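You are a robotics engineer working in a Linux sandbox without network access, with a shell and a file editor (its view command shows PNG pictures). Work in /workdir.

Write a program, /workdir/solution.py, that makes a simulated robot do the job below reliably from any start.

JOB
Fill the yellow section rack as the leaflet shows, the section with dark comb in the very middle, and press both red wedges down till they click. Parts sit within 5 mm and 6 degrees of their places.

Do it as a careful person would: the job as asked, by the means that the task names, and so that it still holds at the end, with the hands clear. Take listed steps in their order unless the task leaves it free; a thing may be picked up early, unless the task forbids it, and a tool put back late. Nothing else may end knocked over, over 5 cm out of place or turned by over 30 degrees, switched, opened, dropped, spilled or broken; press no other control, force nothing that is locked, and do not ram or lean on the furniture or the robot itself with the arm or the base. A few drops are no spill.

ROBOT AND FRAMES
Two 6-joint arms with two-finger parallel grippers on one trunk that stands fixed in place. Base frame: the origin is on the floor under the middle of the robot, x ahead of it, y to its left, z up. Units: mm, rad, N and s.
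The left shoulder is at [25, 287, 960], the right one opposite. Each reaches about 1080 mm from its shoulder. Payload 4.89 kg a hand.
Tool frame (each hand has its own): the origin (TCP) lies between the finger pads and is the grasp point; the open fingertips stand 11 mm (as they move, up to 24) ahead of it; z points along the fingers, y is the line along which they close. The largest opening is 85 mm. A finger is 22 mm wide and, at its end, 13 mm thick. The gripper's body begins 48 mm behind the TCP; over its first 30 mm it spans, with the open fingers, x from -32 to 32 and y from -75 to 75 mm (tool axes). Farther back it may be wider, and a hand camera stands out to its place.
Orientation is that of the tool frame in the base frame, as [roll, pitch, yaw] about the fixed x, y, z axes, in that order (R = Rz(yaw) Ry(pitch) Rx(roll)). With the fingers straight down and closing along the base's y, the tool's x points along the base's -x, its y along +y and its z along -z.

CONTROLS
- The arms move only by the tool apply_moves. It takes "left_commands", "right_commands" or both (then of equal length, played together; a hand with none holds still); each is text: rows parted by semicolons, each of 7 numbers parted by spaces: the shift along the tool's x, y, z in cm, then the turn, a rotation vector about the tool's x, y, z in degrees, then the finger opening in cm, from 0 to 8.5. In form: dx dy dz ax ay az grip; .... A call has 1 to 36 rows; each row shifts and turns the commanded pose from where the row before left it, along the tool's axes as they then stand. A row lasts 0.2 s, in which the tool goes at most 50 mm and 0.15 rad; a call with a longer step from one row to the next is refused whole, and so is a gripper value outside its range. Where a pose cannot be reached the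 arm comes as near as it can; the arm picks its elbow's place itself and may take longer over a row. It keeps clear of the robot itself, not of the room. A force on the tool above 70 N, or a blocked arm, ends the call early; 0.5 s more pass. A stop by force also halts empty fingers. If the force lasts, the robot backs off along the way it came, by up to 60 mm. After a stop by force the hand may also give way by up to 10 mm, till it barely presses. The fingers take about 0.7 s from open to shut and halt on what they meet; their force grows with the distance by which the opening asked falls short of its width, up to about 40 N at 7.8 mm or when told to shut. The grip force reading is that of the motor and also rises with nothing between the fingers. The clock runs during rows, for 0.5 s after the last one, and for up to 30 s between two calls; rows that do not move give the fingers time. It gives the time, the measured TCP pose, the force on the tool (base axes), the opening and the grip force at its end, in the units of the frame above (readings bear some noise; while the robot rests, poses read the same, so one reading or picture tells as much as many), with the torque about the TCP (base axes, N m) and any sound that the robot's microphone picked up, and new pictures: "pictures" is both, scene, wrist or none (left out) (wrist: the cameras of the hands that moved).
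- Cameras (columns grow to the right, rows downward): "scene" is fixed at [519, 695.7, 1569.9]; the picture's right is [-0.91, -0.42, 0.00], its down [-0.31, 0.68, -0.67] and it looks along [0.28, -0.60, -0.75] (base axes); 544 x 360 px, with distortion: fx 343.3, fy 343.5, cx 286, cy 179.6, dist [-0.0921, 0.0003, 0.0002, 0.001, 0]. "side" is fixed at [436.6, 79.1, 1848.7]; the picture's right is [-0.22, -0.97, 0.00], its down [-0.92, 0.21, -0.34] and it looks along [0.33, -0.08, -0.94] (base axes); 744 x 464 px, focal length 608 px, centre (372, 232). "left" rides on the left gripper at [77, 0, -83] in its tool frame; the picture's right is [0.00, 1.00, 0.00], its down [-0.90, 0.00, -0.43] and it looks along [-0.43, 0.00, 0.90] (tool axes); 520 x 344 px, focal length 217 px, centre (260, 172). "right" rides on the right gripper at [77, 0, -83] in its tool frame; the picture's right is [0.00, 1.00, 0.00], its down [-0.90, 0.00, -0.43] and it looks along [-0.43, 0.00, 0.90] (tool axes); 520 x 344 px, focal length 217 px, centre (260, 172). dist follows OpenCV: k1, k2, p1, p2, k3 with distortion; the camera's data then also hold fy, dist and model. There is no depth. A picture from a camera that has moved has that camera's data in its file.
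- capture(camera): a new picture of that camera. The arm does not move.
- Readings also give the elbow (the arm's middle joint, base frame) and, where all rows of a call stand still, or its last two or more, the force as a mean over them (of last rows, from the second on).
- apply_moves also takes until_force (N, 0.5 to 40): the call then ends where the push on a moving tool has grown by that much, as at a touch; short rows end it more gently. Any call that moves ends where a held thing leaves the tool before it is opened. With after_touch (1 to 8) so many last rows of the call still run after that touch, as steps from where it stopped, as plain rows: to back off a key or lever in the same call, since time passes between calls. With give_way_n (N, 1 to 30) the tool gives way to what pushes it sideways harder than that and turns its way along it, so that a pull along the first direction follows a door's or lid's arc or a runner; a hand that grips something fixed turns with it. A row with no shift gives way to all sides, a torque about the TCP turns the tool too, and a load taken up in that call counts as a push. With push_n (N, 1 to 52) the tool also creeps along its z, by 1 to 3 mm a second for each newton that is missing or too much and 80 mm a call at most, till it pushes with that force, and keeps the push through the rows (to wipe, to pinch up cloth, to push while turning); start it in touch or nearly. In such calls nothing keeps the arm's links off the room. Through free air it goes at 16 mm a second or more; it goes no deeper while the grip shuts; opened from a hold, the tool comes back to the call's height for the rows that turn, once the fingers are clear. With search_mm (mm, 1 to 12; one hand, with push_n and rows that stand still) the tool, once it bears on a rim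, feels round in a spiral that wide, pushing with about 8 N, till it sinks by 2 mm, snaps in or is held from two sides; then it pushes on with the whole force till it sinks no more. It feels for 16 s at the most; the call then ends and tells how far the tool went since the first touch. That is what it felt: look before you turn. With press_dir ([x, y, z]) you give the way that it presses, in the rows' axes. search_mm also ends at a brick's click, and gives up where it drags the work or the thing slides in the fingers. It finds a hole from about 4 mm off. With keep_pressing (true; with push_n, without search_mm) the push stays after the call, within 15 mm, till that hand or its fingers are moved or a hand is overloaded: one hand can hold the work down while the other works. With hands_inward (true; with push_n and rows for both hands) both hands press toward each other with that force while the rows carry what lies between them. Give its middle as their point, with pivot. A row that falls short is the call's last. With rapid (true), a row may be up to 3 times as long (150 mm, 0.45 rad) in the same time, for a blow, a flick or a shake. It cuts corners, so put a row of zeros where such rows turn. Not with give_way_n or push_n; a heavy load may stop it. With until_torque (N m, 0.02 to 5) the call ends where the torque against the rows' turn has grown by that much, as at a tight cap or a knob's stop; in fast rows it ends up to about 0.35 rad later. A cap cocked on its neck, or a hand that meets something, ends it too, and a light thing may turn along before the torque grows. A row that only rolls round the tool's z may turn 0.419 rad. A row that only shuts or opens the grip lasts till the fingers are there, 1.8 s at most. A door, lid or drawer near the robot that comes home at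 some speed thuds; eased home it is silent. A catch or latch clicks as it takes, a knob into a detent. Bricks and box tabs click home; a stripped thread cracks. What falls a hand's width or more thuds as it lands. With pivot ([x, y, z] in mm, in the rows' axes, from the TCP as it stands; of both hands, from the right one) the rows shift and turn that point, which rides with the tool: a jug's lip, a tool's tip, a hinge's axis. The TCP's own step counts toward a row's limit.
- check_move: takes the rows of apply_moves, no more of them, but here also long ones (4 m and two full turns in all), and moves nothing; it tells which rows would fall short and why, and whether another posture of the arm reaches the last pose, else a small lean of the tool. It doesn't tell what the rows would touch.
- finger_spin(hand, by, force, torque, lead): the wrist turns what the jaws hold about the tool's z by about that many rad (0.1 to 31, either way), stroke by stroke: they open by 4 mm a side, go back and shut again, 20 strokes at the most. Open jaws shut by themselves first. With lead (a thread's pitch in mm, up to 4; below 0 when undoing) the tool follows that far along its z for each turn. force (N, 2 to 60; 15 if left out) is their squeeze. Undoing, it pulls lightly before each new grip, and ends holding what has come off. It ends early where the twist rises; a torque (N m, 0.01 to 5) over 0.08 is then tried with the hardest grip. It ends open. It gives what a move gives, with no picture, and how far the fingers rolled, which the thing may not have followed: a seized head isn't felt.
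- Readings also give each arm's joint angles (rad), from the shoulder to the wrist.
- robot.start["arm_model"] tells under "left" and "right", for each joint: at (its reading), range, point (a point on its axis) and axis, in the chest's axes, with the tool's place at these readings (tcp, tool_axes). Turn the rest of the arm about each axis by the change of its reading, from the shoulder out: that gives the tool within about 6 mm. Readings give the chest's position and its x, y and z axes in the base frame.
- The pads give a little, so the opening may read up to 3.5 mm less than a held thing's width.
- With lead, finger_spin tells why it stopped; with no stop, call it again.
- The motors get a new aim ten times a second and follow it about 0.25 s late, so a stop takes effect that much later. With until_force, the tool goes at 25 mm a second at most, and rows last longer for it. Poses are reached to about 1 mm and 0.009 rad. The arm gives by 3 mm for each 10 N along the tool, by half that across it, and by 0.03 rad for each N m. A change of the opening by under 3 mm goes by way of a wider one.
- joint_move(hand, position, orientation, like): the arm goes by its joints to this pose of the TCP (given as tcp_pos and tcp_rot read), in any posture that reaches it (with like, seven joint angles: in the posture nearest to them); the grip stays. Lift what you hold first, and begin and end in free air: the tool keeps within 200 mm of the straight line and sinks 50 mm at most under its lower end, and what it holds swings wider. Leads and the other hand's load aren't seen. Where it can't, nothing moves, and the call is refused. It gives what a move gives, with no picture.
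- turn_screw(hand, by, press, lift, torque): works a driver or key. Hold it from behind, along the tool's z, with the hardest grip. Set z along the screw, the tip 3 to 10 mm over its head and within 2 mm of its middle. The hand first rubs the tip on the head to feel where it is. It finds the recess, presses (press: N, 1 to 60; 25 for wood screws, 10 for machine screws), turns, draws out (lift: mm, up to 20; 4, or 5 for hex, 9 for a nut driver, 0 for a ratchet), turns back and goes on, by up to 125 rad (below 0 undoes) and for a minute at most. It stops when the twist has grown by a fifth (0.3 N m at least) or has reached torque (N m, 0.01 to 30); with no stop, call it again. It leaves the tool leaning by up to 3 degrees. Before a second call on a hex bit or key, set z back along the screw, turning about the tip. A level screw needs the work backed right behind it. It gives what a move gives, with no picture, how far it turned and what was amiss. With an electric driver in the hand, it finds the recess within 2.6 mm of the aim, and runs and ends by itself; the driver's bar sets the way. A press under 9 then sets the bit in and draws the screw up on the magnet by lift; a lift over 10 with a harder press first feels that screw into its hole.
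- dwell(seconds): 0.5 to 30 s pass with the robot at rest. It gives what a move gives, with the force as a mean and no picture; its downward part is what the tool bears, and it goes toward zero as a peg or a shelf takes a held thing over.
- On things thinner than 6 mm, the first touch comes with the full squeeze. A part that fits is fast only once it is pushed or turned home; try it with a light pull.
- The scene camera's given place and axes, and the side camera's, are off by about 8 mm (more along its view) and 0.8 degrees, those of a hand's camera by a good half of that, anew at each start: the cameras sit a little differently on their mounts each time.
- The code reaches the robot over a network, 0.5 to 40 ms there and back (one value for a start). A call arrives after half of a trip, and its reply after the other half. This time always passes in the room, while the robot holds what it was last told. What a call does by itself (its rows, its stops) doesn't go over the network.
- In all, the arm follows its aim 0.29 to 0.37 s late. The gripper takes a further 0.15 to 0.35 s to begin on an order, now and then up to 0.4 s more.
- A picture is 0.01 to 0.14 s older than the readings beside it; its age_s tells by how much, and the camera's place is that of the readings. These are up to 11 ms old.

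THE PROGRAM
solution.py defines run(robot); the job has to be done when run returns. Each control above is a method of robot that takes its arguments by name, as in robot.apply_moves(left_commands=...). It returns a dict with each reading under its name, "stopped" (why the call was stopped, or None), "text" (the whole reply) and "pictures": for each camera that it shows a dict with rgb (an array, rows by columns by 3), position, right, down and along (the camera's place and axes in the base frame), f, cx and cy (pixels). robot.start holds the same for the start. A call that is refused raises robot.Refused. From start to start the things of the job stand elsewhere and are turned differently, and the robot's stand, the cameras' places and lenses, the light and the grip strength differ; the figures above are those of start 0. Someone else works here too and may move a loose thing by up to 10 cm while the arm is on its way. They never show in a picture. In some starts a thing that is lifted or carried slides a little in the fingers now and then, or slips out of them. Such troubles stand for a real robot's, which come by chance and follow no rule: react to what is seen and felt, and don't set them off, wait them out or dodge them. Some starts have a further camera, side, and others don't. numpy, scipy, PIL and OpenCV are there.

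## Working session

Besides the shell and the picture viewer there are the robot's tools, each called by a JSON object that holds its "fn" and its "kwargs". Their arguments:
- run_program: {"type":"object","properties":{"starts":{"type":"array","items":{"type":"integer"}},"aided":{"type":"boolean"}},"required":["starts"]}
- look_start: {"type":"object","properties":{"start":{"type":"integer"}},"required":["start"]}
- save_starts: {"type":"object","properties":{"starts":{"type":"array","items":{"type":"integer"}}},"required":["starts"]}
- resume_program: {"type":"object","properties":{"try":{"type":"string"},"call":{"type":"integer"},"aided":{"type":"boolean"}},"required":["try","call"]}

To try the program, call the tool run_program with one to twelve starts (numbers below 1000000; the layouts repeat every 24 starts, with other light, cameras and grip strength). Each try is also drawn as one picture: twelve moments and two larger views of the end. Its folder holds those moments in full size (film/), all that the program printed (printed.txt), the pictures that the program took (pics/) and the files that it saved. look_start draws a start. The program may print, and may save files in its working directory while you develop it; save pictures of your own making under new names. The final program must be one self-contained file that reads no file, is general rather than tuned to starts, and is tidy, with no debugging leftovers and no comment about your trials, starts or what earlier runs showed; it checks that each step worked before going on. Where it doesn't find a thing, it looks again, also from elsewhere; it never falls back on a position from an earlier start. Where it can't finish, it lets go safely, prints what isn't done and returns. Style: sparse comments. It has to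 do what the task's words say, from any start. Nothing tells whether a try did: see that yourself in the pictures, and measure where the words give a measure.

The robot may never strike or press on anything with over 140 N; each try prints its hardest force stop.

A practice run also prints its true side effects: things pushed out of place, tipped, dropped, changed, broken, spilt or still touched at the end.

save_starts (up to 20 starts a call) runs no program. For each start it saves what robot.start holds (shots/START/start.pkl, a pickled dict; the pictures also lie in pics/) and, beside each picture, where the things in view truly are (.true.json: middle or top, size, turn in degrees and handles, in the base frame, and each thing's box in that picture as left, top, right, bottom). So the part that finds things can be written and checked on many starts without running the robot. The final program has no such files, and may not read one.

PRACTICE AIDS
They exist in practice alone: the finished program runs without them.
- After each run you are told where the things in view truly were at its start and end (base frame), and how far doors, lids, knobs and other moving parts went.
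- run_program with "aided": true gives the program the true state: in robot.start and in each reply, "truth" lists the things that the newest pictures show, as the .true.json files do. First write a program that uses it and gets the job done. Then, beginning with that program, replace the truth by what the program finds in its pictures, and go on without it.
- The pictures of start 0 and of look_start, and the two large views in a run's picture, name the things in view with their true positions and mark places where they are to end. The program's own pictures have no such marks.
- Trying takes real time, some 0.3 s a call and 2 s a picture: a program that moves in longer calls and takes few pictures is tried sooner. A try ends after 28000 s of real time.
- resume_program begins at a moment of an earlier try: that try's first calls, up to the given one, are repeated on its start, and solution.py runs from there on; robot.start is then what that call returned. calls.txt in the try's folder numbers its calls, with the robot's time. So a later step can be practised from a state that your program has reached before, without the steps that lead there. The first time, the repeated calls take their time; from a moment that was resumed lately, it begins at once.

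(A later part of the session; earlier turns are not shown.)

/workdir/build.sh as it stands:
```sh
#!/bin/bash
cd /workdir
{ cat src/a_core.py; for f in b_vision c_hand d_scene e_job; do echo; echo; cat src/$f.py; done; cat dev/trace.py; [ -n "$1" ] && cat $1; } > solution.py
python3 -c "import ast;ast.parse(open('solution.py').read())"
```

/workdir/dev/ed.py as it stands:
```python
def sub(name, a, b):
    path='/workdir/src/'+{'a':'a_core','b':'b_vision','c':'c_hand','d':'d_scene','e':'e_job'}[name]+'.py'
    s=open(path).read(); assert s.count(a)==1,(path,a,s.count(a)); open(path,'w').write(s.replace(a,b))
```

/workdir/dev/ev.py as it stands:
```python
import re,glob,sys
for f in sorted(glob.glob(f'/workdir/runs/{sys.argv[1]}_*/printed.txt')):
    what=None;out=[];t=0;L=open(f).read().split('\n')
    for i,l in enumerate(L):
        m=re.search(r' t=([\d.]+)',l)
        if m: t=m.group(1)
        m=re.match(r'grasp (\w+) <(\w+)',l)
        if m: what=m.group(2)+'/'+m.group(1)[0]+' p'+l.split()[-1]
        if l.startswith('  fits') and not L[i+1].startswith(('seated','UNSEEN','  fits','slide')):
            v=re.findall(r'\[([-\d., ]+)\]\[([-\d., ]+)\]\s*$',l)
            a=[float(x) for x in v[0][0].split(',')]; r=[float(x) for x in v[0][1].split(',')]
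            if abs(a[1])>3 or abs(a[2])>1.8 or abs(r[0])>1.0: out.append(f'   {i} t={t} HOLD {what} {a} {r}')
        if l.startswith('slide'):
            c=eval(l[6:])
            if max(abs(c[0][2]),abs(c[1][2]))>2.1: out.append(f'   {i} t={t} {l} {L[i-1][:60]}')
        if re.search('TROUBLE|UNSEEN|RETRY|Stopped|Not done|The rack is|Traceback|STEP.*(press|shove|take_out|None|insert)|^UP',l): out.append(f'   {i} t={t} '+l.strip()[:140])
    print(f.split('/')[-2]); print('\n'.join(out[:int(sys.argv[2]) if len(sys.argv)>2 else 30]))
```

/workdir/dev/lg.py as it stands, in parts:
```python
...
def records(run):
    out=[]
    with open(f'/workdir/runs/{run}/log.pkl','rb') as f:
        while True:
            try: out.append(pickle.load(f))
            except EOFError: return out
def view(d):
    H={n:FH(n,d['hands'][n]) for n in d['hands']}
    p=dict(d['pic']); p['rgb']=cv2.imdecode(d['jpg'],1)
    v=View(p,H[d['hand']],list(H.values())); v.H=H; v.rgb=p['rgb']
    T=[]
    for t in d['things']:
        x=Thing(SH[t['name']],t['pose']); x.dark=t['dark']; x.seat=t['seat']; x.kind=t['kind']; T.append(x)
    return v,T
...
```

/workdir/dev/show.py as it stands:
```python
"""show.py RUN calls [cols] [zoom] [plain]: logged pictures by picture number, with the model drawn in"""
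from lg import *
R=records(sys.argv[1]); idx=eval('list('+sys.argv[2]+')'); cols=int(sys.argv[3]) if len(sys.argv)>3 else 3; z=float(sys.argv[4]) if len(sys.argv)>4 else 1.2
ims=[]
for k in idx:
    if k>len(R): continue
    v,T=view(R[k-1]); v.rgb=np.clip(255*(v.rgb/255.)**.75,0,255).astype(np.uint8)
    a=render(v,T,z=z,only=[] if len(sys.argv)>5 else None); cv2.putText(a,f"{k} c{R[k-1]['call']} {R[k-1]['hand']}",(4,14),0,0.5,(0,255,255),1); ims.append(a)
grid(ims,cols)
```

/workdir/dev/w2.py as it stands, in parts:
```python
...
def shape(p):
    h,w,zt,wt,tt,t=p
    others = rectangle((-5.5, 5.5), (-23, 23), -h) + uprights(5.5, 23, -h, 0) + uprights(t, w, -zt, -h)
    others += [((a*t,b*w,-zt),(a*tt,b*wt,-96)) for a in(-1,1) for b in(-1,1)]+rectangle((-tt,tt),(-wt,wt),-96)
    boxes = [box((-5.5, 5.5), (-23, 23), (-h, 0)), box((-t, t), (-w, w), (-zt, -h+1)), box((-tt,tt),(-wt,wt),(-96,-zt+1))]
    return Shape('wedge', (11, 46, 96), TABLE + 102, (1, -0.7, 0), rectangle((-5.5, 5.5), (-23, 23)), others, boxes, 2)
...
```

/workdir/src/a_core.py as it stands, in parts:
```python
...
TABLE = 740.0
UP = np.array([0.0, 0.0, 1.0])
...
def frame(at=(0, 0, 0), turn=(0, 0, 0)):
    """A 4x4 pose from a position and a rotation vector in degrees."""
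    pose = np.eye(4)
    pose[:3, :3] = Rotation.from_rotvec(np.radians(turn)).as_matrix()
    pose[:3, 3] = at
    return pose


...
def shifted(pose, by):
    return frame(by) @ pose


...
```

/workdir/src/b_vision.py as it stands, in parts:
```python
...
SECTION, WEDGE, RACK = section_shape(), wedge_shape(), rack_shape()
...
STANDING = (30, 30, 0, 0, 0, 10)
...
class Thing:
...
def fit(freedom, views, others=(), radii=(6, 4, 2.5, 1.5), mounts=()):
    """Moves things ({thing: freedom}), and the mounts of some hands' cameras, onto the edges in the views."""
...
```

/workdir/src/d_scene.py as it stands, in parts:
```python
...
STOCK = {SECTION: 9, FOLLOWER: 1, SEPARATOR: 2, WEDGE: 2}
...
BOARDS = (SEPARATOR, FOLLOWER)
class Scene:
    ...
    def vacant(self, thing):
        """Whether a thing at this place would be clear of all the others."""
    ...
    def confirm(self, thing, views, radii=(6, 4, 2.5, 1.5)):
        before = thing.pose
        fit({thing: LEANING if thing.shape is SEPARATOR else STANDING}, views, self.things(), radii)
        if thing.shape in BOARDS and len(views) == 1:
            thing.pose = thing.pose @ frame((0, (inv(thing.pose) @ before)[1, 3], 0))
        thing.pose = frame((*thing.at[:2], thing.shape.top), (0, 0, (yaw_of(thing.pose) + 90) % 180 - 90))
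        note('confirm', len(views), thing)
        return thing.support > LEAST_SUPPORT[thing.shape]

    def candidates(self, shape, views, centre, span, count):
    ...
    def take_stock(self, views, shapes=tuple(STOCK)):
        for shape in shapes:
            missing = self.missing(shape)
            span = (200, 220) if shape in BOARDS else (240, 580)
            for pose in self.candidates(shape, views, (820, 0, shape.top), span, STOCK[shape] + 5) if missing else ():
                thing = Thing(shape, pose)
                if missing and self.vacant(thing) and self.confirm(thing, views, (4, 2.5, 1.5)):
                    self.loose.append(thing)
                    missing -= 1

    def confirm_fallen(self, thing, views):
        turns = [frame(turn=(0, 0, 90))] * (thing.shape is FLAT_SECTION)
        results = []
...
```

```bash
cd /workdir; ls runs | tail -12; python3 dev/ev.py 022 | cut -c1-220 | head -90
```

```text
021_start11
021_start14
021_start3
021_start8
022_start16
022_start18
022_start19
022_start20
022_start21
022_start23
022_start24
022_start3
022_start16
   65 t=81.6 TROUBLE the section left the fingers
   494 t=534.1 HOLD section/l p0.0 [0.2, -0.6, -7.2] [0.19, 0.18, 0.06]
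   529 t=573.6 HOLD section/r p0.0 [-0.4, 0.2, -6.9] [0.0, 0.26, 0.18]
   594 t=645.4 TROUBLE the follower board left the fingers
   817 t=857.3 The rack is filled and both wedges have clicked.
022_start18
   233 t=258.1 slide [[0.1, 1.0, -3.3], [0.1, 0.8, 1.8]]   fits [(0.82)] 262 [-0.0, -0.5, -0.8][0.86, -0.0, 0.0]
   332 t=368.2 HOLD section/l p0.0 [-0.5, -0.7, -6.7] [0.22, -0.2, 0.04]
   505 t=542.1 STEP section 2 of row 3 out of place take_out 2
   695 t=750.2 HOLD wedge/l p0.0 [1.3, -0.2, 2.4] [0.23, 1.14, -0.05]
   707 t=765.2 UNSEEN wedge 0.57 106 [-83.6, -85.0, 24.5][0.0, 0.0, 0.0]
   775 t=790.5 The rack is filled and both wedges have clicked.
022_start19
   440 t=486.5 HOLD section/l p0.0 [0.4, -0.0, -1.9] [0.04, 0.38, -0.13]
   688 t=744.3 The rack is filled and both wedges have clicked.
022_start20
   710 t=767.1 The rack is filled and both wedges have clicked.
022_start21
   71 t=91.3 HOLD section/l p0.0 [-0.1, 0.2, -7.5] [-0.07, -1.05, -0.02]
   395 t=422.4 slide [[-0.1, 1.2, -2.9], [-0.1, 1.0, 2.0]]   fits [(0.79)] 235 [-0.0, -0.2, -0.5][0.83, 0.0, 0.0]
   678 t=703.8 The rack is filled and both wedges have clicked.
022_start23
   633 t=701.2 The rack is filled and both wedges have clicked.
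022_start24
   647 t=736.7 The rack is filled and both wedges have clicked.
022_start3
   271 t=306.6 HOLD section/r p0.0 [1.1, 0.8, -5.6] [-0.26, 0.01, 0.23]
   336 t=387.9 TROUBLE the separator left the fingers
   526 t=584.5 STEP section 1 of row 3 off to the side shove 2
   571 t=636.0 HOLD section/r p0.0 [1.6, -0.0, 2.5] [-0.31, 0.0, -1.15]
   599 t=669.4 HOLD section/r p0.0 [0.4, 0.2, 3.0] [0.18, -0.34, -0.3]
   704 t=778.7 TROUBLE the wedge left the fingers
   737 t=789.6 UNSEEN wedge 0.3 326 [-83.6, 85.0, 24.5][0.0, 0.0, 0.0]
   780 t=854.9 HOLD wedge/l p0.0 [2.1, 0.5, -6.6] [-0.03, -0.31, 0.28]
   815 t=895.5 HOLD wedge/l p0.0 [2.0, 0.2, -11.8] [0.19, 0.72, 0.07]
   869 t=929.7 The rack is filled and both wedges have clicked.
```

```bash
cd /workdir; cat dev/ev.py; cat dev/x1.py; cat dev/ed.py
```

```text
import re,glob,sys
for f in sorted(glob.glob(f'/workdir/runs/{sys.argv[1]}_*/printed.txt')):
    what=None;out=[];t=0;L=open(f).read().split('\n')
    for i,l in enumerate(L):
        m=re.search(r' t=([\d.]+)',l)
        if m: t=m.group(1)
        m=re.match(r'grasp (\w+) <(\w+)',l)
        if m: what=m.group(2)+'/'+m.group(1)[0]+' p'+l.split()[-1]
        if l.startswith('  fits') and not L[i+1].startswith(('seated','UNSEEN','  fits','slide')):
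            v=re.findall(r'\[([-\d., ]+)\]\[([-\d., ]+)\]\s*$',l)
            a=[float(x) for x in v[0][0].split(',')]; r=[float(x) for x in v[0][1].split(',')]
            if abs(a[1])>3 or abs(a[2])>1.8 or abs(r[0])>1.0: out.append(f'   {i} t={t} HOLD {what} {a} {r}')
        if l.startswith('slide'):
            c=eval(l[6:])
            if max(abs(c[0][2]),abs(c[1][2]))>2.1: out.append(f'   {i} t={t} {l} {L[i-1][:60]}')
        if re.search('TROUBLE|UNSEEN|RETRY|Stopped|Not done|The rack is|Traceback|STEP.*(press|shove|take_out|None|insert)|^UP',l): out.append(f'   {i} t={t} '+l.strip()[:140])
    print(f.split('/')[-2]); print('\n'.join(out[:int(sys.argv[2]) if len(sys.argv)>2 else 30]))

def topple(job, t, sign):
    hand = job.hands[bool(t.at[1] < 0)]
    job.park(job.other(hand)); hand.grip = 0
    p = t.pose @ tool((-sign * 45, 0, 12), 90)
    job.travel(hand, shifted(p, 50 * UP)); hand.move(p, step=15)
    hand.move(t.pose @ tool((sign * 15, 0, 12), 90), step=8)
    hand.move(shifted(hand.pose, 80 * UP))
    job.mishap = t.at

def drop(job, slot, at, turn=(0, 0, 0)):
    slot.tries = 1
    job.fetch(slot)
    hand = slot.carrier
    job.ferry(hand, frame(at, turn))
    hand.held = slot.carrier = None
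    hand.fingers(70)

def run(robot):
    job = Job(robot)
    job.survey()
    try:
        dark = next(t for t in job.loose if t.dark)
        topple(job, dark, 1)
        slot = job.slots[-2]
        drop(job, slot, (800, 420, 900), (0, 25, 30))
        job.resurvey()
        lying = next(t for t in job.loose if t.shape is FLAT_SECTION)
        job.stand_up(lying)
        job.resurvey()
        note('DARK', [(_f(t)) for t in job.loose if t.dark])
        job.fetch(slot)
        job.hover(slot.carrier, *slot.at[:2])
        job.insert(slot)
    except (Trouble, robot.Refused) as e:
        note('TROUBLE', e)
    note(' ' * 2500)
def sub(name, a, b):
    path='/workdir/src/'+{'a':'a_core','b':'b_vision','c':'c_hand','d':'d_scene','e':'e_job'}[name]+'.py'
    s=open(path).read(); assert s.count(a)==1,(path,a,s.count(a)); open(path,'w').write(s.replace(a,b))
```

```bash
cd /workdir; sed -n 472,545p runs/022_start18/printed.txt | cut -c1-210
```

```text
   [322 r t=525.8 n=1  p=[676.6, 38.5, 867.7] r=[-3.83, -2.98, 86.18] F=[-0.1, 0.2, 0.0] M=[0.05, -0.07, 0.02] w=42.3 g=23.4  ]
   [323 r t=527.3 n=4 2.5 p=[676.7, 38.6, 864.6] r=[-3.83, -2.98, 86.18] F=[-0.5, 0.3, -0.7] M=[0.0, 0.0, 0.01] w=42.3 g=23.3  ]
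toe [-63.1   0.3 -80.5]
   [324 r t=528.7 n=2  p=[676.6, 38.7, 864.5] r=[-4.14, -2.82, 85.9] F=[0.7, 0.4, -0.1] M=[0.0, -0.01, 0.0] w=46.3 g=0.0  ]
   [325 r t=530.2 n=4  p=[676.7, 38.9, 918.9] r=[-4.14, -2.82, 85.9] F=[0.4, -0.7, -0.2] M=[0.01, -0.04, -0.01] w=46.3 g=0.1  ]
   [326 picture 57 right]
confirm 1 <rack [724.6, 34.6, 838.0][0.0, 0.0, -3.77] sup=0.87/154>
  fits [(0.48)] 151 [-1.8, -1.5, -0.8][-0.51, 0.28, -1.9]
  fits [(0.48), (0.32), (0.43), (0.47), (0.33), (0.54), (0.97)] 151 [-5.7, -3.2, -0.0][0.02, 0.19, 3.02]
seated section 0.97 151 [-45.1, -2.5, 18.0][0.02, 0.19, 3.02]
   [327 r t=534.6 n=15  p=[559.1, -382.7, 1050.7] r=[-0.09, -0.0, 0.02] F=[0.4, -0.4, 0.1] M=[0.0, 0.02, 0.01] w=46.3 g=0.0  ]
   [328 l t=537.2 n=10  p=[613.8, 197.9, 998.3] r=[-9.39, -44.24, -22.33] F=[-0.6, -0.1, -0.4] M=[0.01, 0.0, 0.01] w=85.3 g=0.0  ]
   [329 picture 58 left]
   [330 l t=540.2 n=11  p=[753.5, 99.7, 943.8] r=[0.06, 7.8, -3.85] F=[-0.3, 0.0, 0.0] M=[-0.03, 0.03, 0.0] w=85.3 g=0.1  ]
   [331 picture 59 left]
   [332 l t=542.1 n=6  p=[746.5, -37.1, 943.9] r=[0.48, 7.95, -3.94] F=[-0.3, 0.2, 0.8] M=[-0.01, 0.0, -0.02] w=85.3 g=0.0  ]
   [333 picture 60 left]
confirm 3 <rack [724.7, 34.4, 838.0][0.0, 0.0, -3.91] sup=0.96/960>
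  fits [(0.9)] 319 [0.2, 1.1, 1.0][-0.38, -0.02, 0.03]
seated section 0.9 319 [64.2, 110.0, 18.1][-0.39, -0.1, -0.08]
  fits [(0.9)] 298 [0.2, 0.6, 0.4][0.04, 0.18, -0.19]
seated section 0.9 298 [64.7, 0.8, 17.7][0.02, 0.16, -0.09]
  fits [(0.91)] 306 [0.2, -0.3, 1.8][-0.47, -0.09, -0.07]
seated section 0.91 306 [65.5, -108.8, 18.0][0.2, -0.08, -0.48]
  fits [(0.9)] 345 [0.1, -0.7, 0.8][-0.28, 0.42, 0.14]
seated section 0.9 345 [14.0, -109.9, 17.6][0.32, -0.59, 0.15]
  fits [(0.88)] 353 [0.1, -0.4, 0.1][0.36, 0.35, 0.31]
seated section 0.88 353 [14.2, -0.7, 17.5][0.57, -0.32, 0.31]
  fits [(0.94)] 351 [0.1, 0.4, 0.7][0.32, 0.02, 0.01]
seated section 0.94 351 [13.7, 109.6, 17.9][-0.06, -0.31, 0.06]
  fits [(0.89)] 353 [0.4, 0.5, 1.1][0.24, 0.3, 0.54]
seated section 0.89 353 [-40.1, 109.5, 18.1][-0.16, -0.36, -0.01]
  fits [(0.93)] 352 [0.0, 0.2, 0.1][0.04, -0.94, 0.02]
seated section 0.93 352 [-45.1, -2.4, 18.1][0.09, -0.74, 3.04]
STEP section 2 of row 3 out of place take_out 2
grasp left <section [679.5, 35.1, 856.1][0.07, -0.74, -0.87] sup=0.93/352> 143.6 [-0.  0. -2.] 0.0
   [334 l t=547.4 n=15  p=[680.0, 35.9, 909.5] r=[0.38, -0.57, -90.62] F=[-0.4, 0.0, -0.5] M=[-0.02, -0.02, 0.03] w=53.3 g=0.0  ]
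   [335 picture 61 left]
confirm 1 <rack [724.2, 34.2, 838.0][0.0, 0.0, -3.91] sup=0.96/108>
  fits [(0.98)] 122 [-0.1, -0.2, -0.3][-0.26, 0.85, 0.06]
seated section 0.98 122 [-45.2, -2.6, 17.8][-0.2, 0.1, 3.09]
   [336 l t=548.8 n=3  p=[675.6, 35.6, 898.4] r=[-0.16, -0.3, -91.08] F=[0.2, -0.2, -0.1] M=[-0.01, 0.0, -0.02] w=53.3 g=0.1  ]
   [337 l t=549.7 n=1  p=[675.7, 34.3, 898.7] r=[0.16, 0.2, -91.08] F=[0.2, 0.3, -0.5] M=[0.01, 0.02, -0.04] w=53.3 g=0.0  ]
   [338 l t=552.5 n=11 5 p=[674.3, 35.0, 863.4] r=[0.16, 0.2, -91.08] F=[0.1, 0.5, 0.3] M=[-0.02, 0.01, -0.02] w=53.3 g=0.0  ]
   [339 l t=553.6 n=2  p=[676.4, 34.5, 865.2] r=[0.16, 0.2, -91.08] F=[0.5, 0.1, -0.3] M=[-0.02, -0.01, -0.02] w=53.3 g=0.0  ]
   [340 l t=555.1 n=2  p=[676.6, 34.6, 866.5] r=[0.11, 0.25, -91.08] F=[0.4, 0.1, 3.2] M=[-0.03, 0.07, -0.01] w=42.9 g=22.9  ]
   [341 l t=555.9 n=1  p=[676.5, 34.6, 866.5] r=[0.11, 0.25, -91.08] F=[0.3, -0.5, 2.5] M=[-0.01, 0.04, 0.01] w=42.9 g=23.1  ]
   [342 l t=558.0 n=7  p=[676.8, 33.6, 890.6] r=[0.11, 0.25, -91.08] F=[-0.8, -0.2, -0.2] M=[-0.01, -0.03, 0.01] w=42.9 g=23.1  ]
   [343 l t=560.1 n=7  p=[676.4, 35.9, 990.0] r=[0.11, 0.25, -91.08] F=[-0.2, -0.1, -0.4] M=[0.0, 0.03, -0.03] w=42.9 g=22.9  ]
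   [344 l t=561.9 n=6  p=[688.3, 129.3, 988.0] r=[0.17, 0.48, -94.17] F=[-0.2, 0.1, -1.0] M=[0.01, -0.02, 0.02] w=42.9 g=22.9  ]
   [345 picture 62 left]
confirm 1 <rack [724.3, 34.4, 838.0][0.0, 0.0, -3.87] sup=0.84/201>
  fits [(0.95)] 110 [-0.2, -0.0, -0.3][0.32, -1.64, 0.04]
   [346 l t=564.0 n=6  p=[673.7, 33.5, 989.0] r=[2.08, -2.24, -94.21] F=[0.5, 0.4, -0.3] M=[0.0, -0.01, -0.01] w=42.9 g=23.5  ]
   [347 l t=564.9 n=1  p=[673.6, 34.5, 989.1] r=[2.0, -2.15, -94.21] F=[-0.4, 0.3, -0.4] M=[0.01, 0.0, -0.02] w=42.9 g=22.6  ]
   [348 l t=571.3 n=29 3 p=[671.7, 34.5, 875.4] r=[2.08, -2.24, -94.21] F=[-0.4, -0.6, 0.1] M=[0.04, 0.0, -0.03] w=42.9 g=23.5  ]
   [349 l t=572.8 n=4  p=[676.8, 38.7, 874.1] r=[2.0, -2.15, -94.21] F=[-0.2, -0.1, -0.3] M=[0.02, -0.01, -0.03] w=42.9 g=23.5  ]
   [350 l t=575.3 n=11 2.5 p=[677.2, 38.4, 867.4] r=[2.0, -2.15, -94.21] F=[-0.3, -0.5, 0.9] M=[0.03, 0.04, 0.04] w=42.9 g=22.9 stopped in row 10 (left hand): the force on the tool changed by as much as was ask
toe [-62.4   0.6 -91.1]
   [351 l t=577.1 n=2  p=[677.2, 38.4, 867.5] r=[2.0, -2.15, -94.21] F=[0.7, 0.4, 0.6] M=[0.0, -0.02, 0.0] w=46.6 g=0.2  ]
   [352 l t=578.6 n=4  p=[678.3, 39.0, 923.3] r=[2.0, -2.15, -94.21] F=[-0.9, -0.1, 0.3] M=[-0.02, -0.02, 0.01] w=46.6 g=0.0  ]
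   [353 picture 63 left]
confirm 1 <rack [724.2, 34.5, 838.0][0.0, 0.0, -3.9] sup=0.91/160>
  fits [(0.99)] 107 [0.4, -0.3, -0.6][0.02, 0.18, -0.1]
seated section 0.99 107 [-39.0, 0.4, 17.4][0.02, 0.18, -0.1]
STEP section 3 of row 3 missing fetch 1
grasp right <section [915.1, -290.9, 848.0][0.0, 0.0, 5.59] sup=0.90/561> 49.0 [ 0.  0. -2.] 0.0
   [354 l t=582.7 n=16  p=[557.5, 380.1, 1048.6] r=[0.09, -0.17, 0.09] F=[1.5, 1.0, -0.8] M=[0.01, -0.03, -0.01] w=46.6 g=0.0  ]
   [355 r t=586.5 n=16  p=[914.4, -289.1, 901.1] r=[0.03, 0.03, 95.6] F=[0.0, -0.3, -0.9] M=[0.0, -0.02, -0.01] w=53.5 g=0.1  ]
   [356 picture 64 right]
confirm 1 <section [914.1, -290.7, 848.0][0.0, 0.0, 5.5] sup=0.97/143>
   [357 r t=587.9 n=3  p=[913.9, -291.4, 876.5] r=[0.03, 0.03, 95.6] F=[-0.5, 0.1, -0.3] M=[0.03, 0.02, 0.01] w=53.5 g=0.1  ]
   [358 r t=590.8 n=11 5 p=[914.5, -290.2, 846.4] r=[0.03, 0.03, 95.6] F=[0.5, -1.0, 0.7] M=[-0.01, 0.01, 0.01] w=53.5 g=0.1  ]
   [359 r t=592.2 n=2  p=[914.4, -290.2, 846.6] r=[0.03, 0.03, 95.6] F=[0.1, 0.5, 0.0] M=[0.0, 0.01, 0.02] w=42.6 g=22.4  ]
```

```bash
cd /workdir; sed -n 692,872p runs/022_start3/printed.txt | grep -v picture | cut -c1-190 | awk 'NR<16 || !/^   \[/ || NR>118'
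```

```text
STEP left wedge missing fetch 1
grasp left <wedge [687.9, 465.9, 842.0][0.0, 0.0, -28.28] sup=0.62/351> 201.5 [-0. -0.  1.] 0.0
   [448 r t=760.2 n=10  p=[560.1, -379.7, 1049.9] r=[-0.21, -0.17, 0.02] F=[0.4, 0.4, -0.4] M=[-0.01, 0.01, -0.01] w=85.5 g=0.1  ]
   [449 l t=764.9 n=20  p=[686.4, 467.7, 898.0] r=[-0.06, -0.1, -28.11] F=[0.8, 0.4, 0.4] M=[0.0, 0.0, -0.03] w=61.4 g=0.0  ]
confirm 1 <wedge [687.2, 467.0, 842.0][0.0, 0.0, -27.28] sup=0.64/180>
   [451 l t=766.6 n=4  p=[686.8, 466.7, 871.1] r=[-0.1, -0.03, -27.42] F=[-0.2, -0.1, -0.2] M=[0.01, -0.01, 0.0] w=61.4 g=0.1  ]
   [452 l t=769.2 n=10 5 p=[687.7, 466.9, 843.0] r=[-0.1, -0.03, -27.42] F=[-0.1, 0.0, -0.4] M=[0.02, 0.0, -0.03] w=61.4 g=0.1  ]
   [453 l t=770.9 n=2  p=[687.7, 466.9, 843.1] r=[-0.1, -0.03, -27.42] F=[-0.1, -0.4, 0.5] M=[-0.03, 0.01, -0.01] w=46.1 g=36.0  ]
   [454 l t=771.8 n=1  p=[687.7, 466.9, 843.1] r=[-0.1, -0.03, -27.42] F=[0.0, -0.7, -0.2] M=[-0.01, 0.01, 0.03] w=46.1 g=36.5  ]
   [455 l t=773.7 n=6  p=[687.5, 466.6, 866.8] r=[-0.1, -0.03, -27.42] F=[-0.7, 0.4, 0.7] M=[-0.02, 0.0, -0.05] w=46.1 g=36.7  ]
   [456 l t=775.8 n=7  p=[688.9, 467.0, 967.1] r=[-0.26, 0.3, -27.36] F=[1.0, 0.0, -0.4] M=[0.0, 0.0, 0.0] w=46.1 g=36.5  ]
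   [457 l t=778.7 n=16  p=[652.9, 195.1, 978.6] r=[0.09, -0.01, -6.39] F=[0.1, 2.2, -0.7] M=[-0.18, 0.06, -0.02] w=0.0 g=30.0 stopped in row 12 (left hand): the held thing left the tool; the
TROUBLE the wedge left the fingers
   [458 l t=780.0 n=3  p=[652.9, 195.8, 979.6] r=[0.21, -0.01, -6.62] F=[-0.7, 0.0, 1.0] M=[0.01, -0.03, 0.01] w=0.0 g=30.4  ]
   [459 l t=781.1 n=2  p=[652.9, 195.8, 979.7] r=[0.21, -0.01, -6.62] F=[-0.3, 0.0, 0.9] M=[0.02, 0.0, -0.03] w=0.0 g=30.3  ]
confirm 3 <rack [725.3, 8.1, 838.0][0.0, 0.0, 1.92] sup=0.94/885>
  fits [(0.9)] 300 [0.4, 0.6, -0.5][0.16, -0.1, -0.03]
seated section 0.9 300 [65.4, 110.2, 17.9][-0.44, -0.63, -0.17]
  fits [(0.81)] 297 [0.4, 0.3, -0.4][-0.1, -0.16, -0.13]
seated section 0.81 297 [63.4, 0.7, 18.1][1.12, -0.37, 0.49]
  fits [(0.92)] 299 [0.4, 0.3, -0.3][-0.02, -0.51, 0.01]
seated section 0.92 299 [63.6, -108.1, 18.5][0.14, -0.26, 0.18]
  fits [(0.91)] 298 [-1.8, 0.2, 0.1][-0.41, 0.46, -0.23]
seated section 0.91 298 [11.6, -109.7, 18.2][0.22, -0.27, 0.08]
  fits [(0.91)] 341 [0.2, 0.3, -0.2][-0.06, 0.29, -0.16]
seated section 0.91 341 [12.3, -0.7, 17.8][0.42, -0.58, 0.15]
  fits [(0.93)] 317 [-0.1, 0.3, -0.1][0.02, -0.47, -0.04]
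seated section 0.93 317 [12.0, 109.3, 18.0][-0.13, -1.0, -0.06]
  fits [(0.88)] 306 [1.9, 1.0, -0.3][-0.5, -0.67, 0.14]
seated section 0.88 306 [-39.4, 109.6, 18.1][-0.43, -0.95, -0.1]
  fits [(0.93)] 323 [1.2, -0.2, 0.7][0.02, 0.27, -1.25]
seated section 0.93 323 [-38.5, 1.1, 17.7][-0.11, -0.26, -0.04]
  fits [(0.94)] 287 [0.1, -0.4, 1.5][-0.28, -0.42, 0.25]
seated section 0.94 287 [-38.7, -108.7, 18.3][-0.03, -0.69, 0.06]
  fits [(0.92)] 480 [0.0, -0.4, -0.1][0.11, -0.1, 0.12]
seated follower board 0.92 480 [-69.7, -1.1, 0.2][-0.03, -0.18, 0.41]
  fits [(0.3)] 326 [0.5, -0.4, -2.1][0.1, -2.3, -0.1]
  fits [(0.3), (0.35), (0.35), (0.35)] 326 [0.5, -0.4, -2.1][0.1, -2.3, -0.1]
UNSEEN wedge 0.3 326 [-83.6, 85.0, 24.5][0.0, 0.0, 0.0]
confirm 5 <rack [725.3, 7.8, 838.0][0.0, 0.0, 1.93] sup=0.91/930>
candidates wedge [0.94, 0.88, 0.66, 0.65, 0.61, 0.6, 0.6]
confirm 10 <wedge [737.3, 440.2, 842.0][0.0, 0.0, -27.28] sup=0.68/511>
confirm 10 <wedge [670.2, 307.2, 842.0][0.0, 0.0, -15.61] sup=0.55/299>
STEP left wedge missing fetch 2
grasp left <wedge [670.2, 307.2, 842.0][0.0, 0.0, -15.61] sup=0.55/299> 201.4 [-0. -0.  1.] 0.0
confirm 1 <wedge [666.3, 307.1, 842.0][0.0, 0.0, -15.74] sup=0.69/172>
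confirm 1 <rack [725.2, 7.9, 838.0][0.0, 0.0, 1.94] sup=0.95/238>
  fits [(0.92)] 154 [2.1, 0.5, -6.6][-0.03, -0.31, 0.28]
confirm 1 <rack [725.2, 7.8, 838.0][0.0, 0.0, 1.97] sup=0.97/243>
  fits [(0.93)] 152 [0.1, -0.4, -0.1][0.11, -0.02, 0.05]
confirm 1 <rack [724.9, 7.8, 838.0][0.0, 0.0, 2.04] sup=0.94/195>
  fits [(0.91)] 107 [0.7, 0.0, 0.3][-0.67, 1.46, 0.96]
seated wedge 0.91 107 [-82.9, 85.0, 24.8][-0.67, 1.46, 0.96]
STEP right wedge missing fetch 1
grasp left <wedge [737.3, 440.2, 842.0][0.0, 0.0, -27.28] sup=0.68/511> 105.9 [-0. -0.  1.] 0.0
confirm 1 <wedge [736.8, 440.6, 842.0][0.0, 0.0, -28.0] sup=0.63/179>
confirm 1 <rack [725.0, 7.6, 838.0][0.0, 0.0, 2.01] sup=0.90/228>
  fits [(0.67), (0.64), (0.84)] 159 [2.0, 0.2, -11.8][0.19, 0.72, 0.07]
confirm 1 <rack [725.1, 7.8, 838.0][0.0, 0.0, 2.04] sup=0.94/236>
  fits [(0.89)] 158 [-0.6, 0.2, 0.4][0.02, -0.57, -0.03]
   [538 l t=915.5 n=4  p=[643.0, -80.3, 930.0] r=[-0.02, -0.0, 1.75] F=[0.1, -0.4, 0.2] M=[-0.01, 0.02, -0.01] w=54.7 g=0.0  ]
confirm 1 <rack [724.6, 7.9, 838.0][0.0, 0.0, 1.9] sup=0.87/182>
  fits [(0.65)] 104 [0.4, -0.2, 0.1][-1.06, 2.25, -0.47]
  fits [(0.65), (0.87), (0.62), (0.34)] 109 [0.6, -0.1, 0.9][0.2, -1.04, -0.08]
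seated wedge 0.87 109 [-83.0, -85.1, 25.4][0.2, -1.04, -0.08]
   [540 l t=918.4 n=9  p=[599.1, 156.4, 998.7] r=[-7.07, -44.72, -17.21] F=[-0.1, -0.1, 0.4] M=[-0.03, -0.02, -0.02] w=84.7 g=0.0  ]
   [542 l t=921.4 n=11  p=[747.3, 80.6, 943.3] r=[-0.04, 7.79, 1.97] F=[1.1, 0.3, -0.4] M=[-0.01, 0.03, 0.01] w=84.7 g=0.0  ]
   [544 l t=923.4 n=6  p=[752.6, -60.4, 943.2] r=[-0.12, 8.19, 1.98] F=[-0.4, -0.1, -0.5] M=[-0.03, 0.0, -0.01] w=84.7 g=0.1  ]
confirm 3 <rack [724.5, 7.6, 838.0][0.0, 0.0, 1.84] sup=0.93/769>
  fits [(0.89)] 306 [-0.4, -0.2, 0.4][-0.01, 0.31, 0.01]
seated section 0.89 306 [65.0, 109.9, 18.3][-0.45, -0.32, -0.17]
  fits [(0.81)] 296 [-0.5, 0.4, 0.6][-0.1, 0.1, 0.14]
seated section 0.81 296 [62.9, 1.1, 18.7][1.02, -0.27, 0.64]
  fits [(0.91)] 300 [-0.1, 0.0, 0.2][-0.01, 0.35, -0.01]
seated section 0.91 300 [63.4, -108.1, 18.7][0.13, 0.08, 0.17]
  fits [(0.91)] 297 [0.0, 0.1, 0.4][0.07, 0.19, 0.02]
seated section 0.91 297 [11.6, -109.5, 18.6][0.29, -0.08, 0.11]
  fits [(0.89)] 340 [-0.1, -0.1, 0.4][0.24, 0.04, 0.21]
seated section 0.89 340 [12.2, -0.8, 18.1][0.66, -0.54, 0.36]
  fits [(0.93)] 317 [-0.2, -0.1, 0.3][-0.09, 0.14, 0.02]
seated section 0.93 317 [11.9, 109.1, 18.4][-0.22, -0.85, -0.04]
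  fits [(0.93)] 300 [-0.1, 0.0, 0.4][0.17, 0.36, 0.16]
seated section 0.93 300 [-39.5, 109.7, 18.5][-0.26, -0.59, 0.07]
  fits [(0.93)] 320 [-0.2, 0.0, 0.5][0.23, 0.13, 0.04]
seated section 0.93 320 [-38.7, 1.1, 18.1][0.12, -0.12, -0.0]
  fits [(0.97)] 287 [0.2, 0.1, 0.2][0.1, 0.04, 0.02]
seated section 0.97 287 [-38.6, -108.7, 18.6][0.06, -0.65, 0.09]
  fits [(0.91)] 415 [0.1, 0.3, 0.4][-0.01, -0.14, -0.04]
seated follower board 0.91 415 [-69.6, -0.8, 0.5][-0.04, -0.32, 0.37]
  fits [(0.82)] 349 [-0.4, -0.2, 1.6][0.05, -6.31, -0.95]
seated wedge 0.82 349 [-83.3, 84.9, 26.4][-0.58, -4.86, 0.05]
  fits [(0.73)] 359 [-0.2, 0.1, 1.0][-1.15, -0.19, 0.41]
  fits [(0.73), (0.37), (0.33), (0.23)] 359 [-0.2, 0.1, 1.0][-1.15, -0.19, 0.41]
seated wedge 0.73 359 [-83.2, -84.9, 26.5][-0.95, -1.23, 0.32]
   [546 l t=929.7 n=15  p=[559.3, 378.4, 1050.2] r=[-0.09, 0.17, -0.09] F=[-0.1, -0.2, 1.1] M=[-0.02, -0.03, -0.04] w=84.7 g=0.0  ]
The rack is filled and both wedges have clicked.
                                                                                                                                                                                              
```

```bash
cd /workdir; ls runs/022_start3 runs/022_start3/film; grep -n "picture" runs/022_start3/printed.txt | sed -n 78,100p | tr '\n' ' '
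```

```text
runs/022_start3:
calls.txt
film
film.png
log.pkl
pics
printed.txt
solution.py

runs/022_start3/film:
00_0s.png
01_45s.png
02_81s.png
03_132s.png
04_174s.png
05_241s.png
06_301s.png
07_419s.png
08_517s.png
09_710s.png
10_830s.png
11_930s.png
622:   [400 picture 78 left] 634:   [411 picture 79 left] 636:   [413 picture 80 right] 642:   [417 picture 81 right] 662:   [430 picture 82 right] 680:   [441 picture 83 right] 687:   [446 picture 84 left] 688:   [447 picture 85 right] 696:   [450 picture 86 left] 710:   [462 picture 87 left] 712:   [464 picture 88 left] 714:   [466 picture 89 left] 740:   [468 picture 90 left] 742:   [470 picture 91 left] 744:   [472 picture 92 left] 746:   [474 picture 93 left] 748:   [476 picture 94 left] 751:   [479 picture 95 right] 753:   [481 picture 96 right] 755:   [483 picture 97 right] 757:   [485 picture 98 right] 759:   [487 picture 99 right] 768:   [490 picture 100 left] 
```

View /workdir/runs/022_start3/film.png

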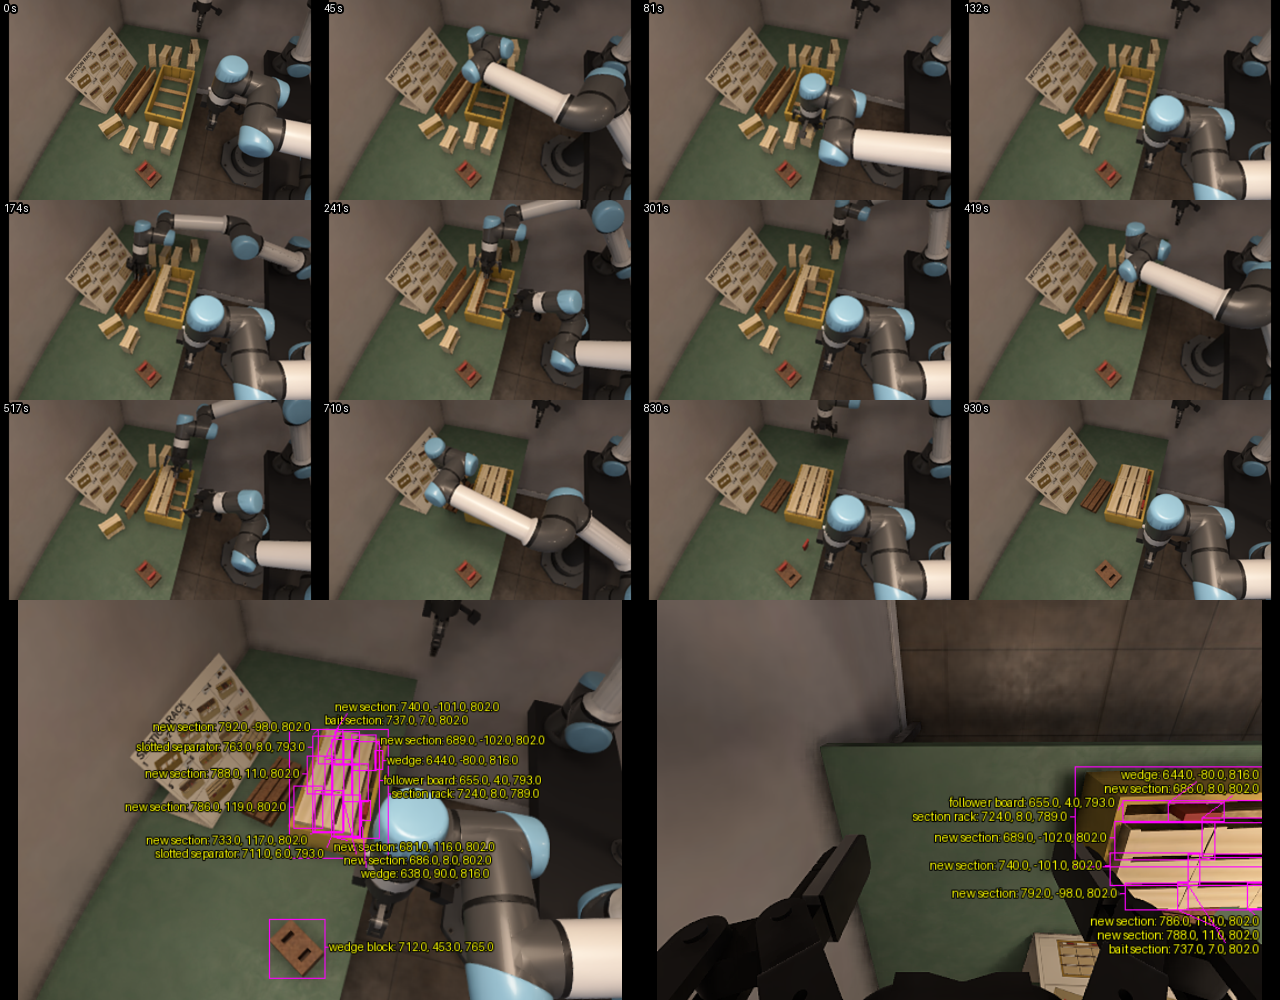

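```bash
cd /workdir/dev; python3 show.py 022_start3 "[86,90,91,100]" 2 1.5 plain
```

```text
(no output)
```

View /workdir/v/a.png

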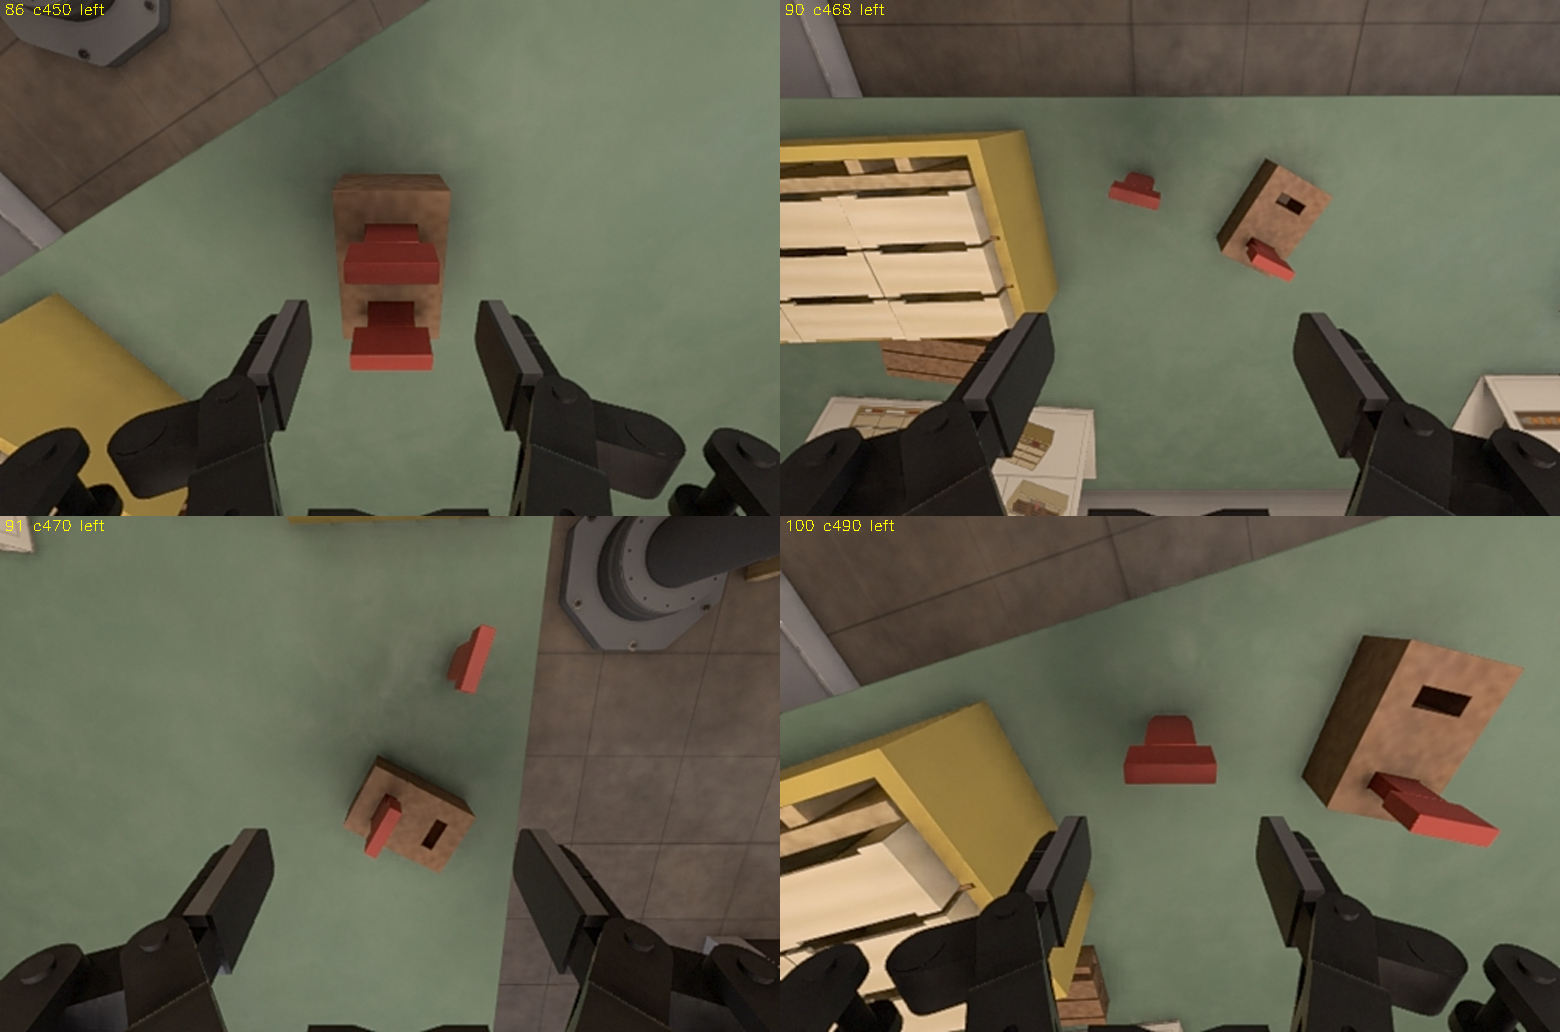

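```bash
cd /workdir/dev; cat show.py | head -50; cat lg.py | head -60
```

```text
"""show.py RUN calls [cols] [zoom] [plain]: logged pictures by picture number, with the model drawn in"""
from lg import *
R=records(sys.argv[1]); idx=eval('list('+sys.argv[2]+')'); cols=int(sys.argv[3]) if len(sys.argv)>3 else 3; z=float(sys.argv[4]) if len(sys.argv)>4 else 1.2
ims=[]
for k in idx:
    if k>len(R): continue
    v,T=view(R[k-1]); v.rgb=np.clip(255*(v.rgb/255.)**.75,0,255).astype(np.uint8)
    a=render(v,T,z=z,only=[] if len(sys.argv)>5 else None); cv2.putText(a,f"{k} c{R[k-1]['call']} {R[k-1]['hand']}",(4,14),0,0.5,(0,255,255),1); ims.append(a)
grid(ims,cols)
import sys,glob,pickle,time
for f in ('a_core','b_vision','c_hand'): exec(open(f'/workdir/src/{f}.py').read())
SH={s.name:s for s in list(globals().values()) if isinstance(s,Shape)}
class FH:
    def __init__(s,n,d): s.name=n; s.__dict__.update(d)
def records(run):
    out=[]
    with open(f'/workdir/runs/{run}/log.pkl','rb') as f:
        while True:
            try: out.append(pickle.load(f))
            except EOFError: return out
def view(d):
    H={n:FH(n,d['hands'][n]) for n in d['hands']}
    p=dict(d['pic']); p['rgb']=cv2.imdecode(d['jpg'],1)
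    v=View(p,H[d['hand']],list(H.values())); v.H=H; v.rgb=p['rgb']
    T=[]
    for t in d['things']:
        x=Thing(SH[t['name']],t['pose']); x.dark=t['dark']; x.seat=t['seat']; x.kind=t['kind']; T.append(x)
    return v,T
def render(v,things,crop=None,z=2,only=None,pts=None):
    a=cv2.resize(np.ascontiguousarray(v.rgb[...,::-1]),None,fx=z,fy=z,interpolation=cv2.INTER_CUBIC)
    so=[t.solid() for t in things]
    L=[]
    for t in (things if only is None else only):
        P=carry(t.pose,t.shape.points); L.append(P[v.shows(P,so)])
    if pts is not None: L.append(np.array(pts))
    for P in L:
        for u in v.project(P)[0] if len(P) else (): cv2.circle(a,tuple(np.round(((u+.5)*z-.5)*8).astype(int)),7,(255,255,0),-1,cv2.LINE_AA,3)
    if crop: a=a[int(crop[1]*z):int(crop[3]*z),int(crop[0]*z):int(crop[2]*z)]
    return a
def grid(ims,cols,out='/workdir/v/a.png'):
    h=max(i.shape[0] for i in ims); w=max(i.shape[1] for i in ims)
    ims=[np.pad(i,((0,h-i.shape[0]),(0,w-i.shape[1]),(0,0))) for i in ims]
    while len(ims)%cols: ims.append(ims[0]*0)
    cv2.imwrite(out,np.vstack([np.hstack(ims[i:i+cols]) for i in range(0,len(ims),cols)]))
```

```bash
cd /workdir/dev; cat > w3.py <<'E'
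from lg import *
def note(*a): pass
R=records('022_start3')
V=[view(R[k-1])[0] for k in range(90,100)]
T=view(R[99])[1]
for at,yaw in (((670.2,307.2),-15.6),((737.3,440.2),-27.3)):
    for z in (842,838,836,834):
        t=Thing(WEDGE,frame((*at,z),(0,0,yaw)))
        fit({t:STANDING},V,[x for x in T if x.shape is not WEDGE],(4,2.5,1.5)); print(z,np.round(t.at,1),round(t.support,2),t.seen)
    fit({t:(30,30,10,0,0,10)},V,[x for x in T if x.shape is not WEDGE],(4,2.5,1.5)); print('free',np.round(t.at,1),round(t.support,2))
E
python3 w3.py
```

```text
842 [670.2 307.1 842. ] 0.55 299
838 [669.2 307.2 838. ] 0.82 298
836 [668.8 307.  836. ] 0.83 297
834 [668.7 306.7 834. ] 0.83 296
free [668.8 306.9 835.6] 0.82
842 [737.4 440.2 842. ] 0.67 511
838 [737.7 441.1 838. ] 0.64 502
836 [737.7 441.6 836. ] 0.52 498
834 [737.7 441.8 834. ] 0.48 496
free [737.4 440.3 841.6] 0.68
```

```bash
cd /workdir/dev; cat > _r.py <<'E'
from ed import sub
sub('d',"thing.pose = frame((*thing.at[:2], thing.shape.top), (0, 0,","thing.pose = frame((*thing.at[:2], before[2, 3]), (0, 0,")
sub('d','''            span = (200, 220) if shape in BOARDS else (240, 580)
            for pose in self.candidates(shape, views, (820, 0, shape.top), span, STOCK[shape] + 5) if missing else ():
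                thing = Thing(shape, pose)
                if missing and self.vacant(thing) and self.confirm(thing, views, (4, 2.5, 1.5)):
                    self.loose.append(thing)
                    missing -= 1
''','''            span = (200, 220) if shape in BOARDS else (240, 580)
            tops = (shape.top, TABLE + shape.size[2]) if shape is WEDGE else (shape.top,)
            for pose in self.candidates(shape, views, (820, 0, shape.top), span, STOCK[shape] + 5) if missing else ():
                things = [Thing(shape, shifted(pose, (top - shape.top) * UP)) for top in tops]
                things = [t for t in things if missing and self.vacant(t) and self.confirm(t, views, (4, 2.5, 1.5))]
                if things:
                    self.loose.append(max(things, key=lambda t: t.support))
                    missing -= 1
''')
E
python3 _r.py; cd ..; ./build.sh
```

```text
(no output)
```

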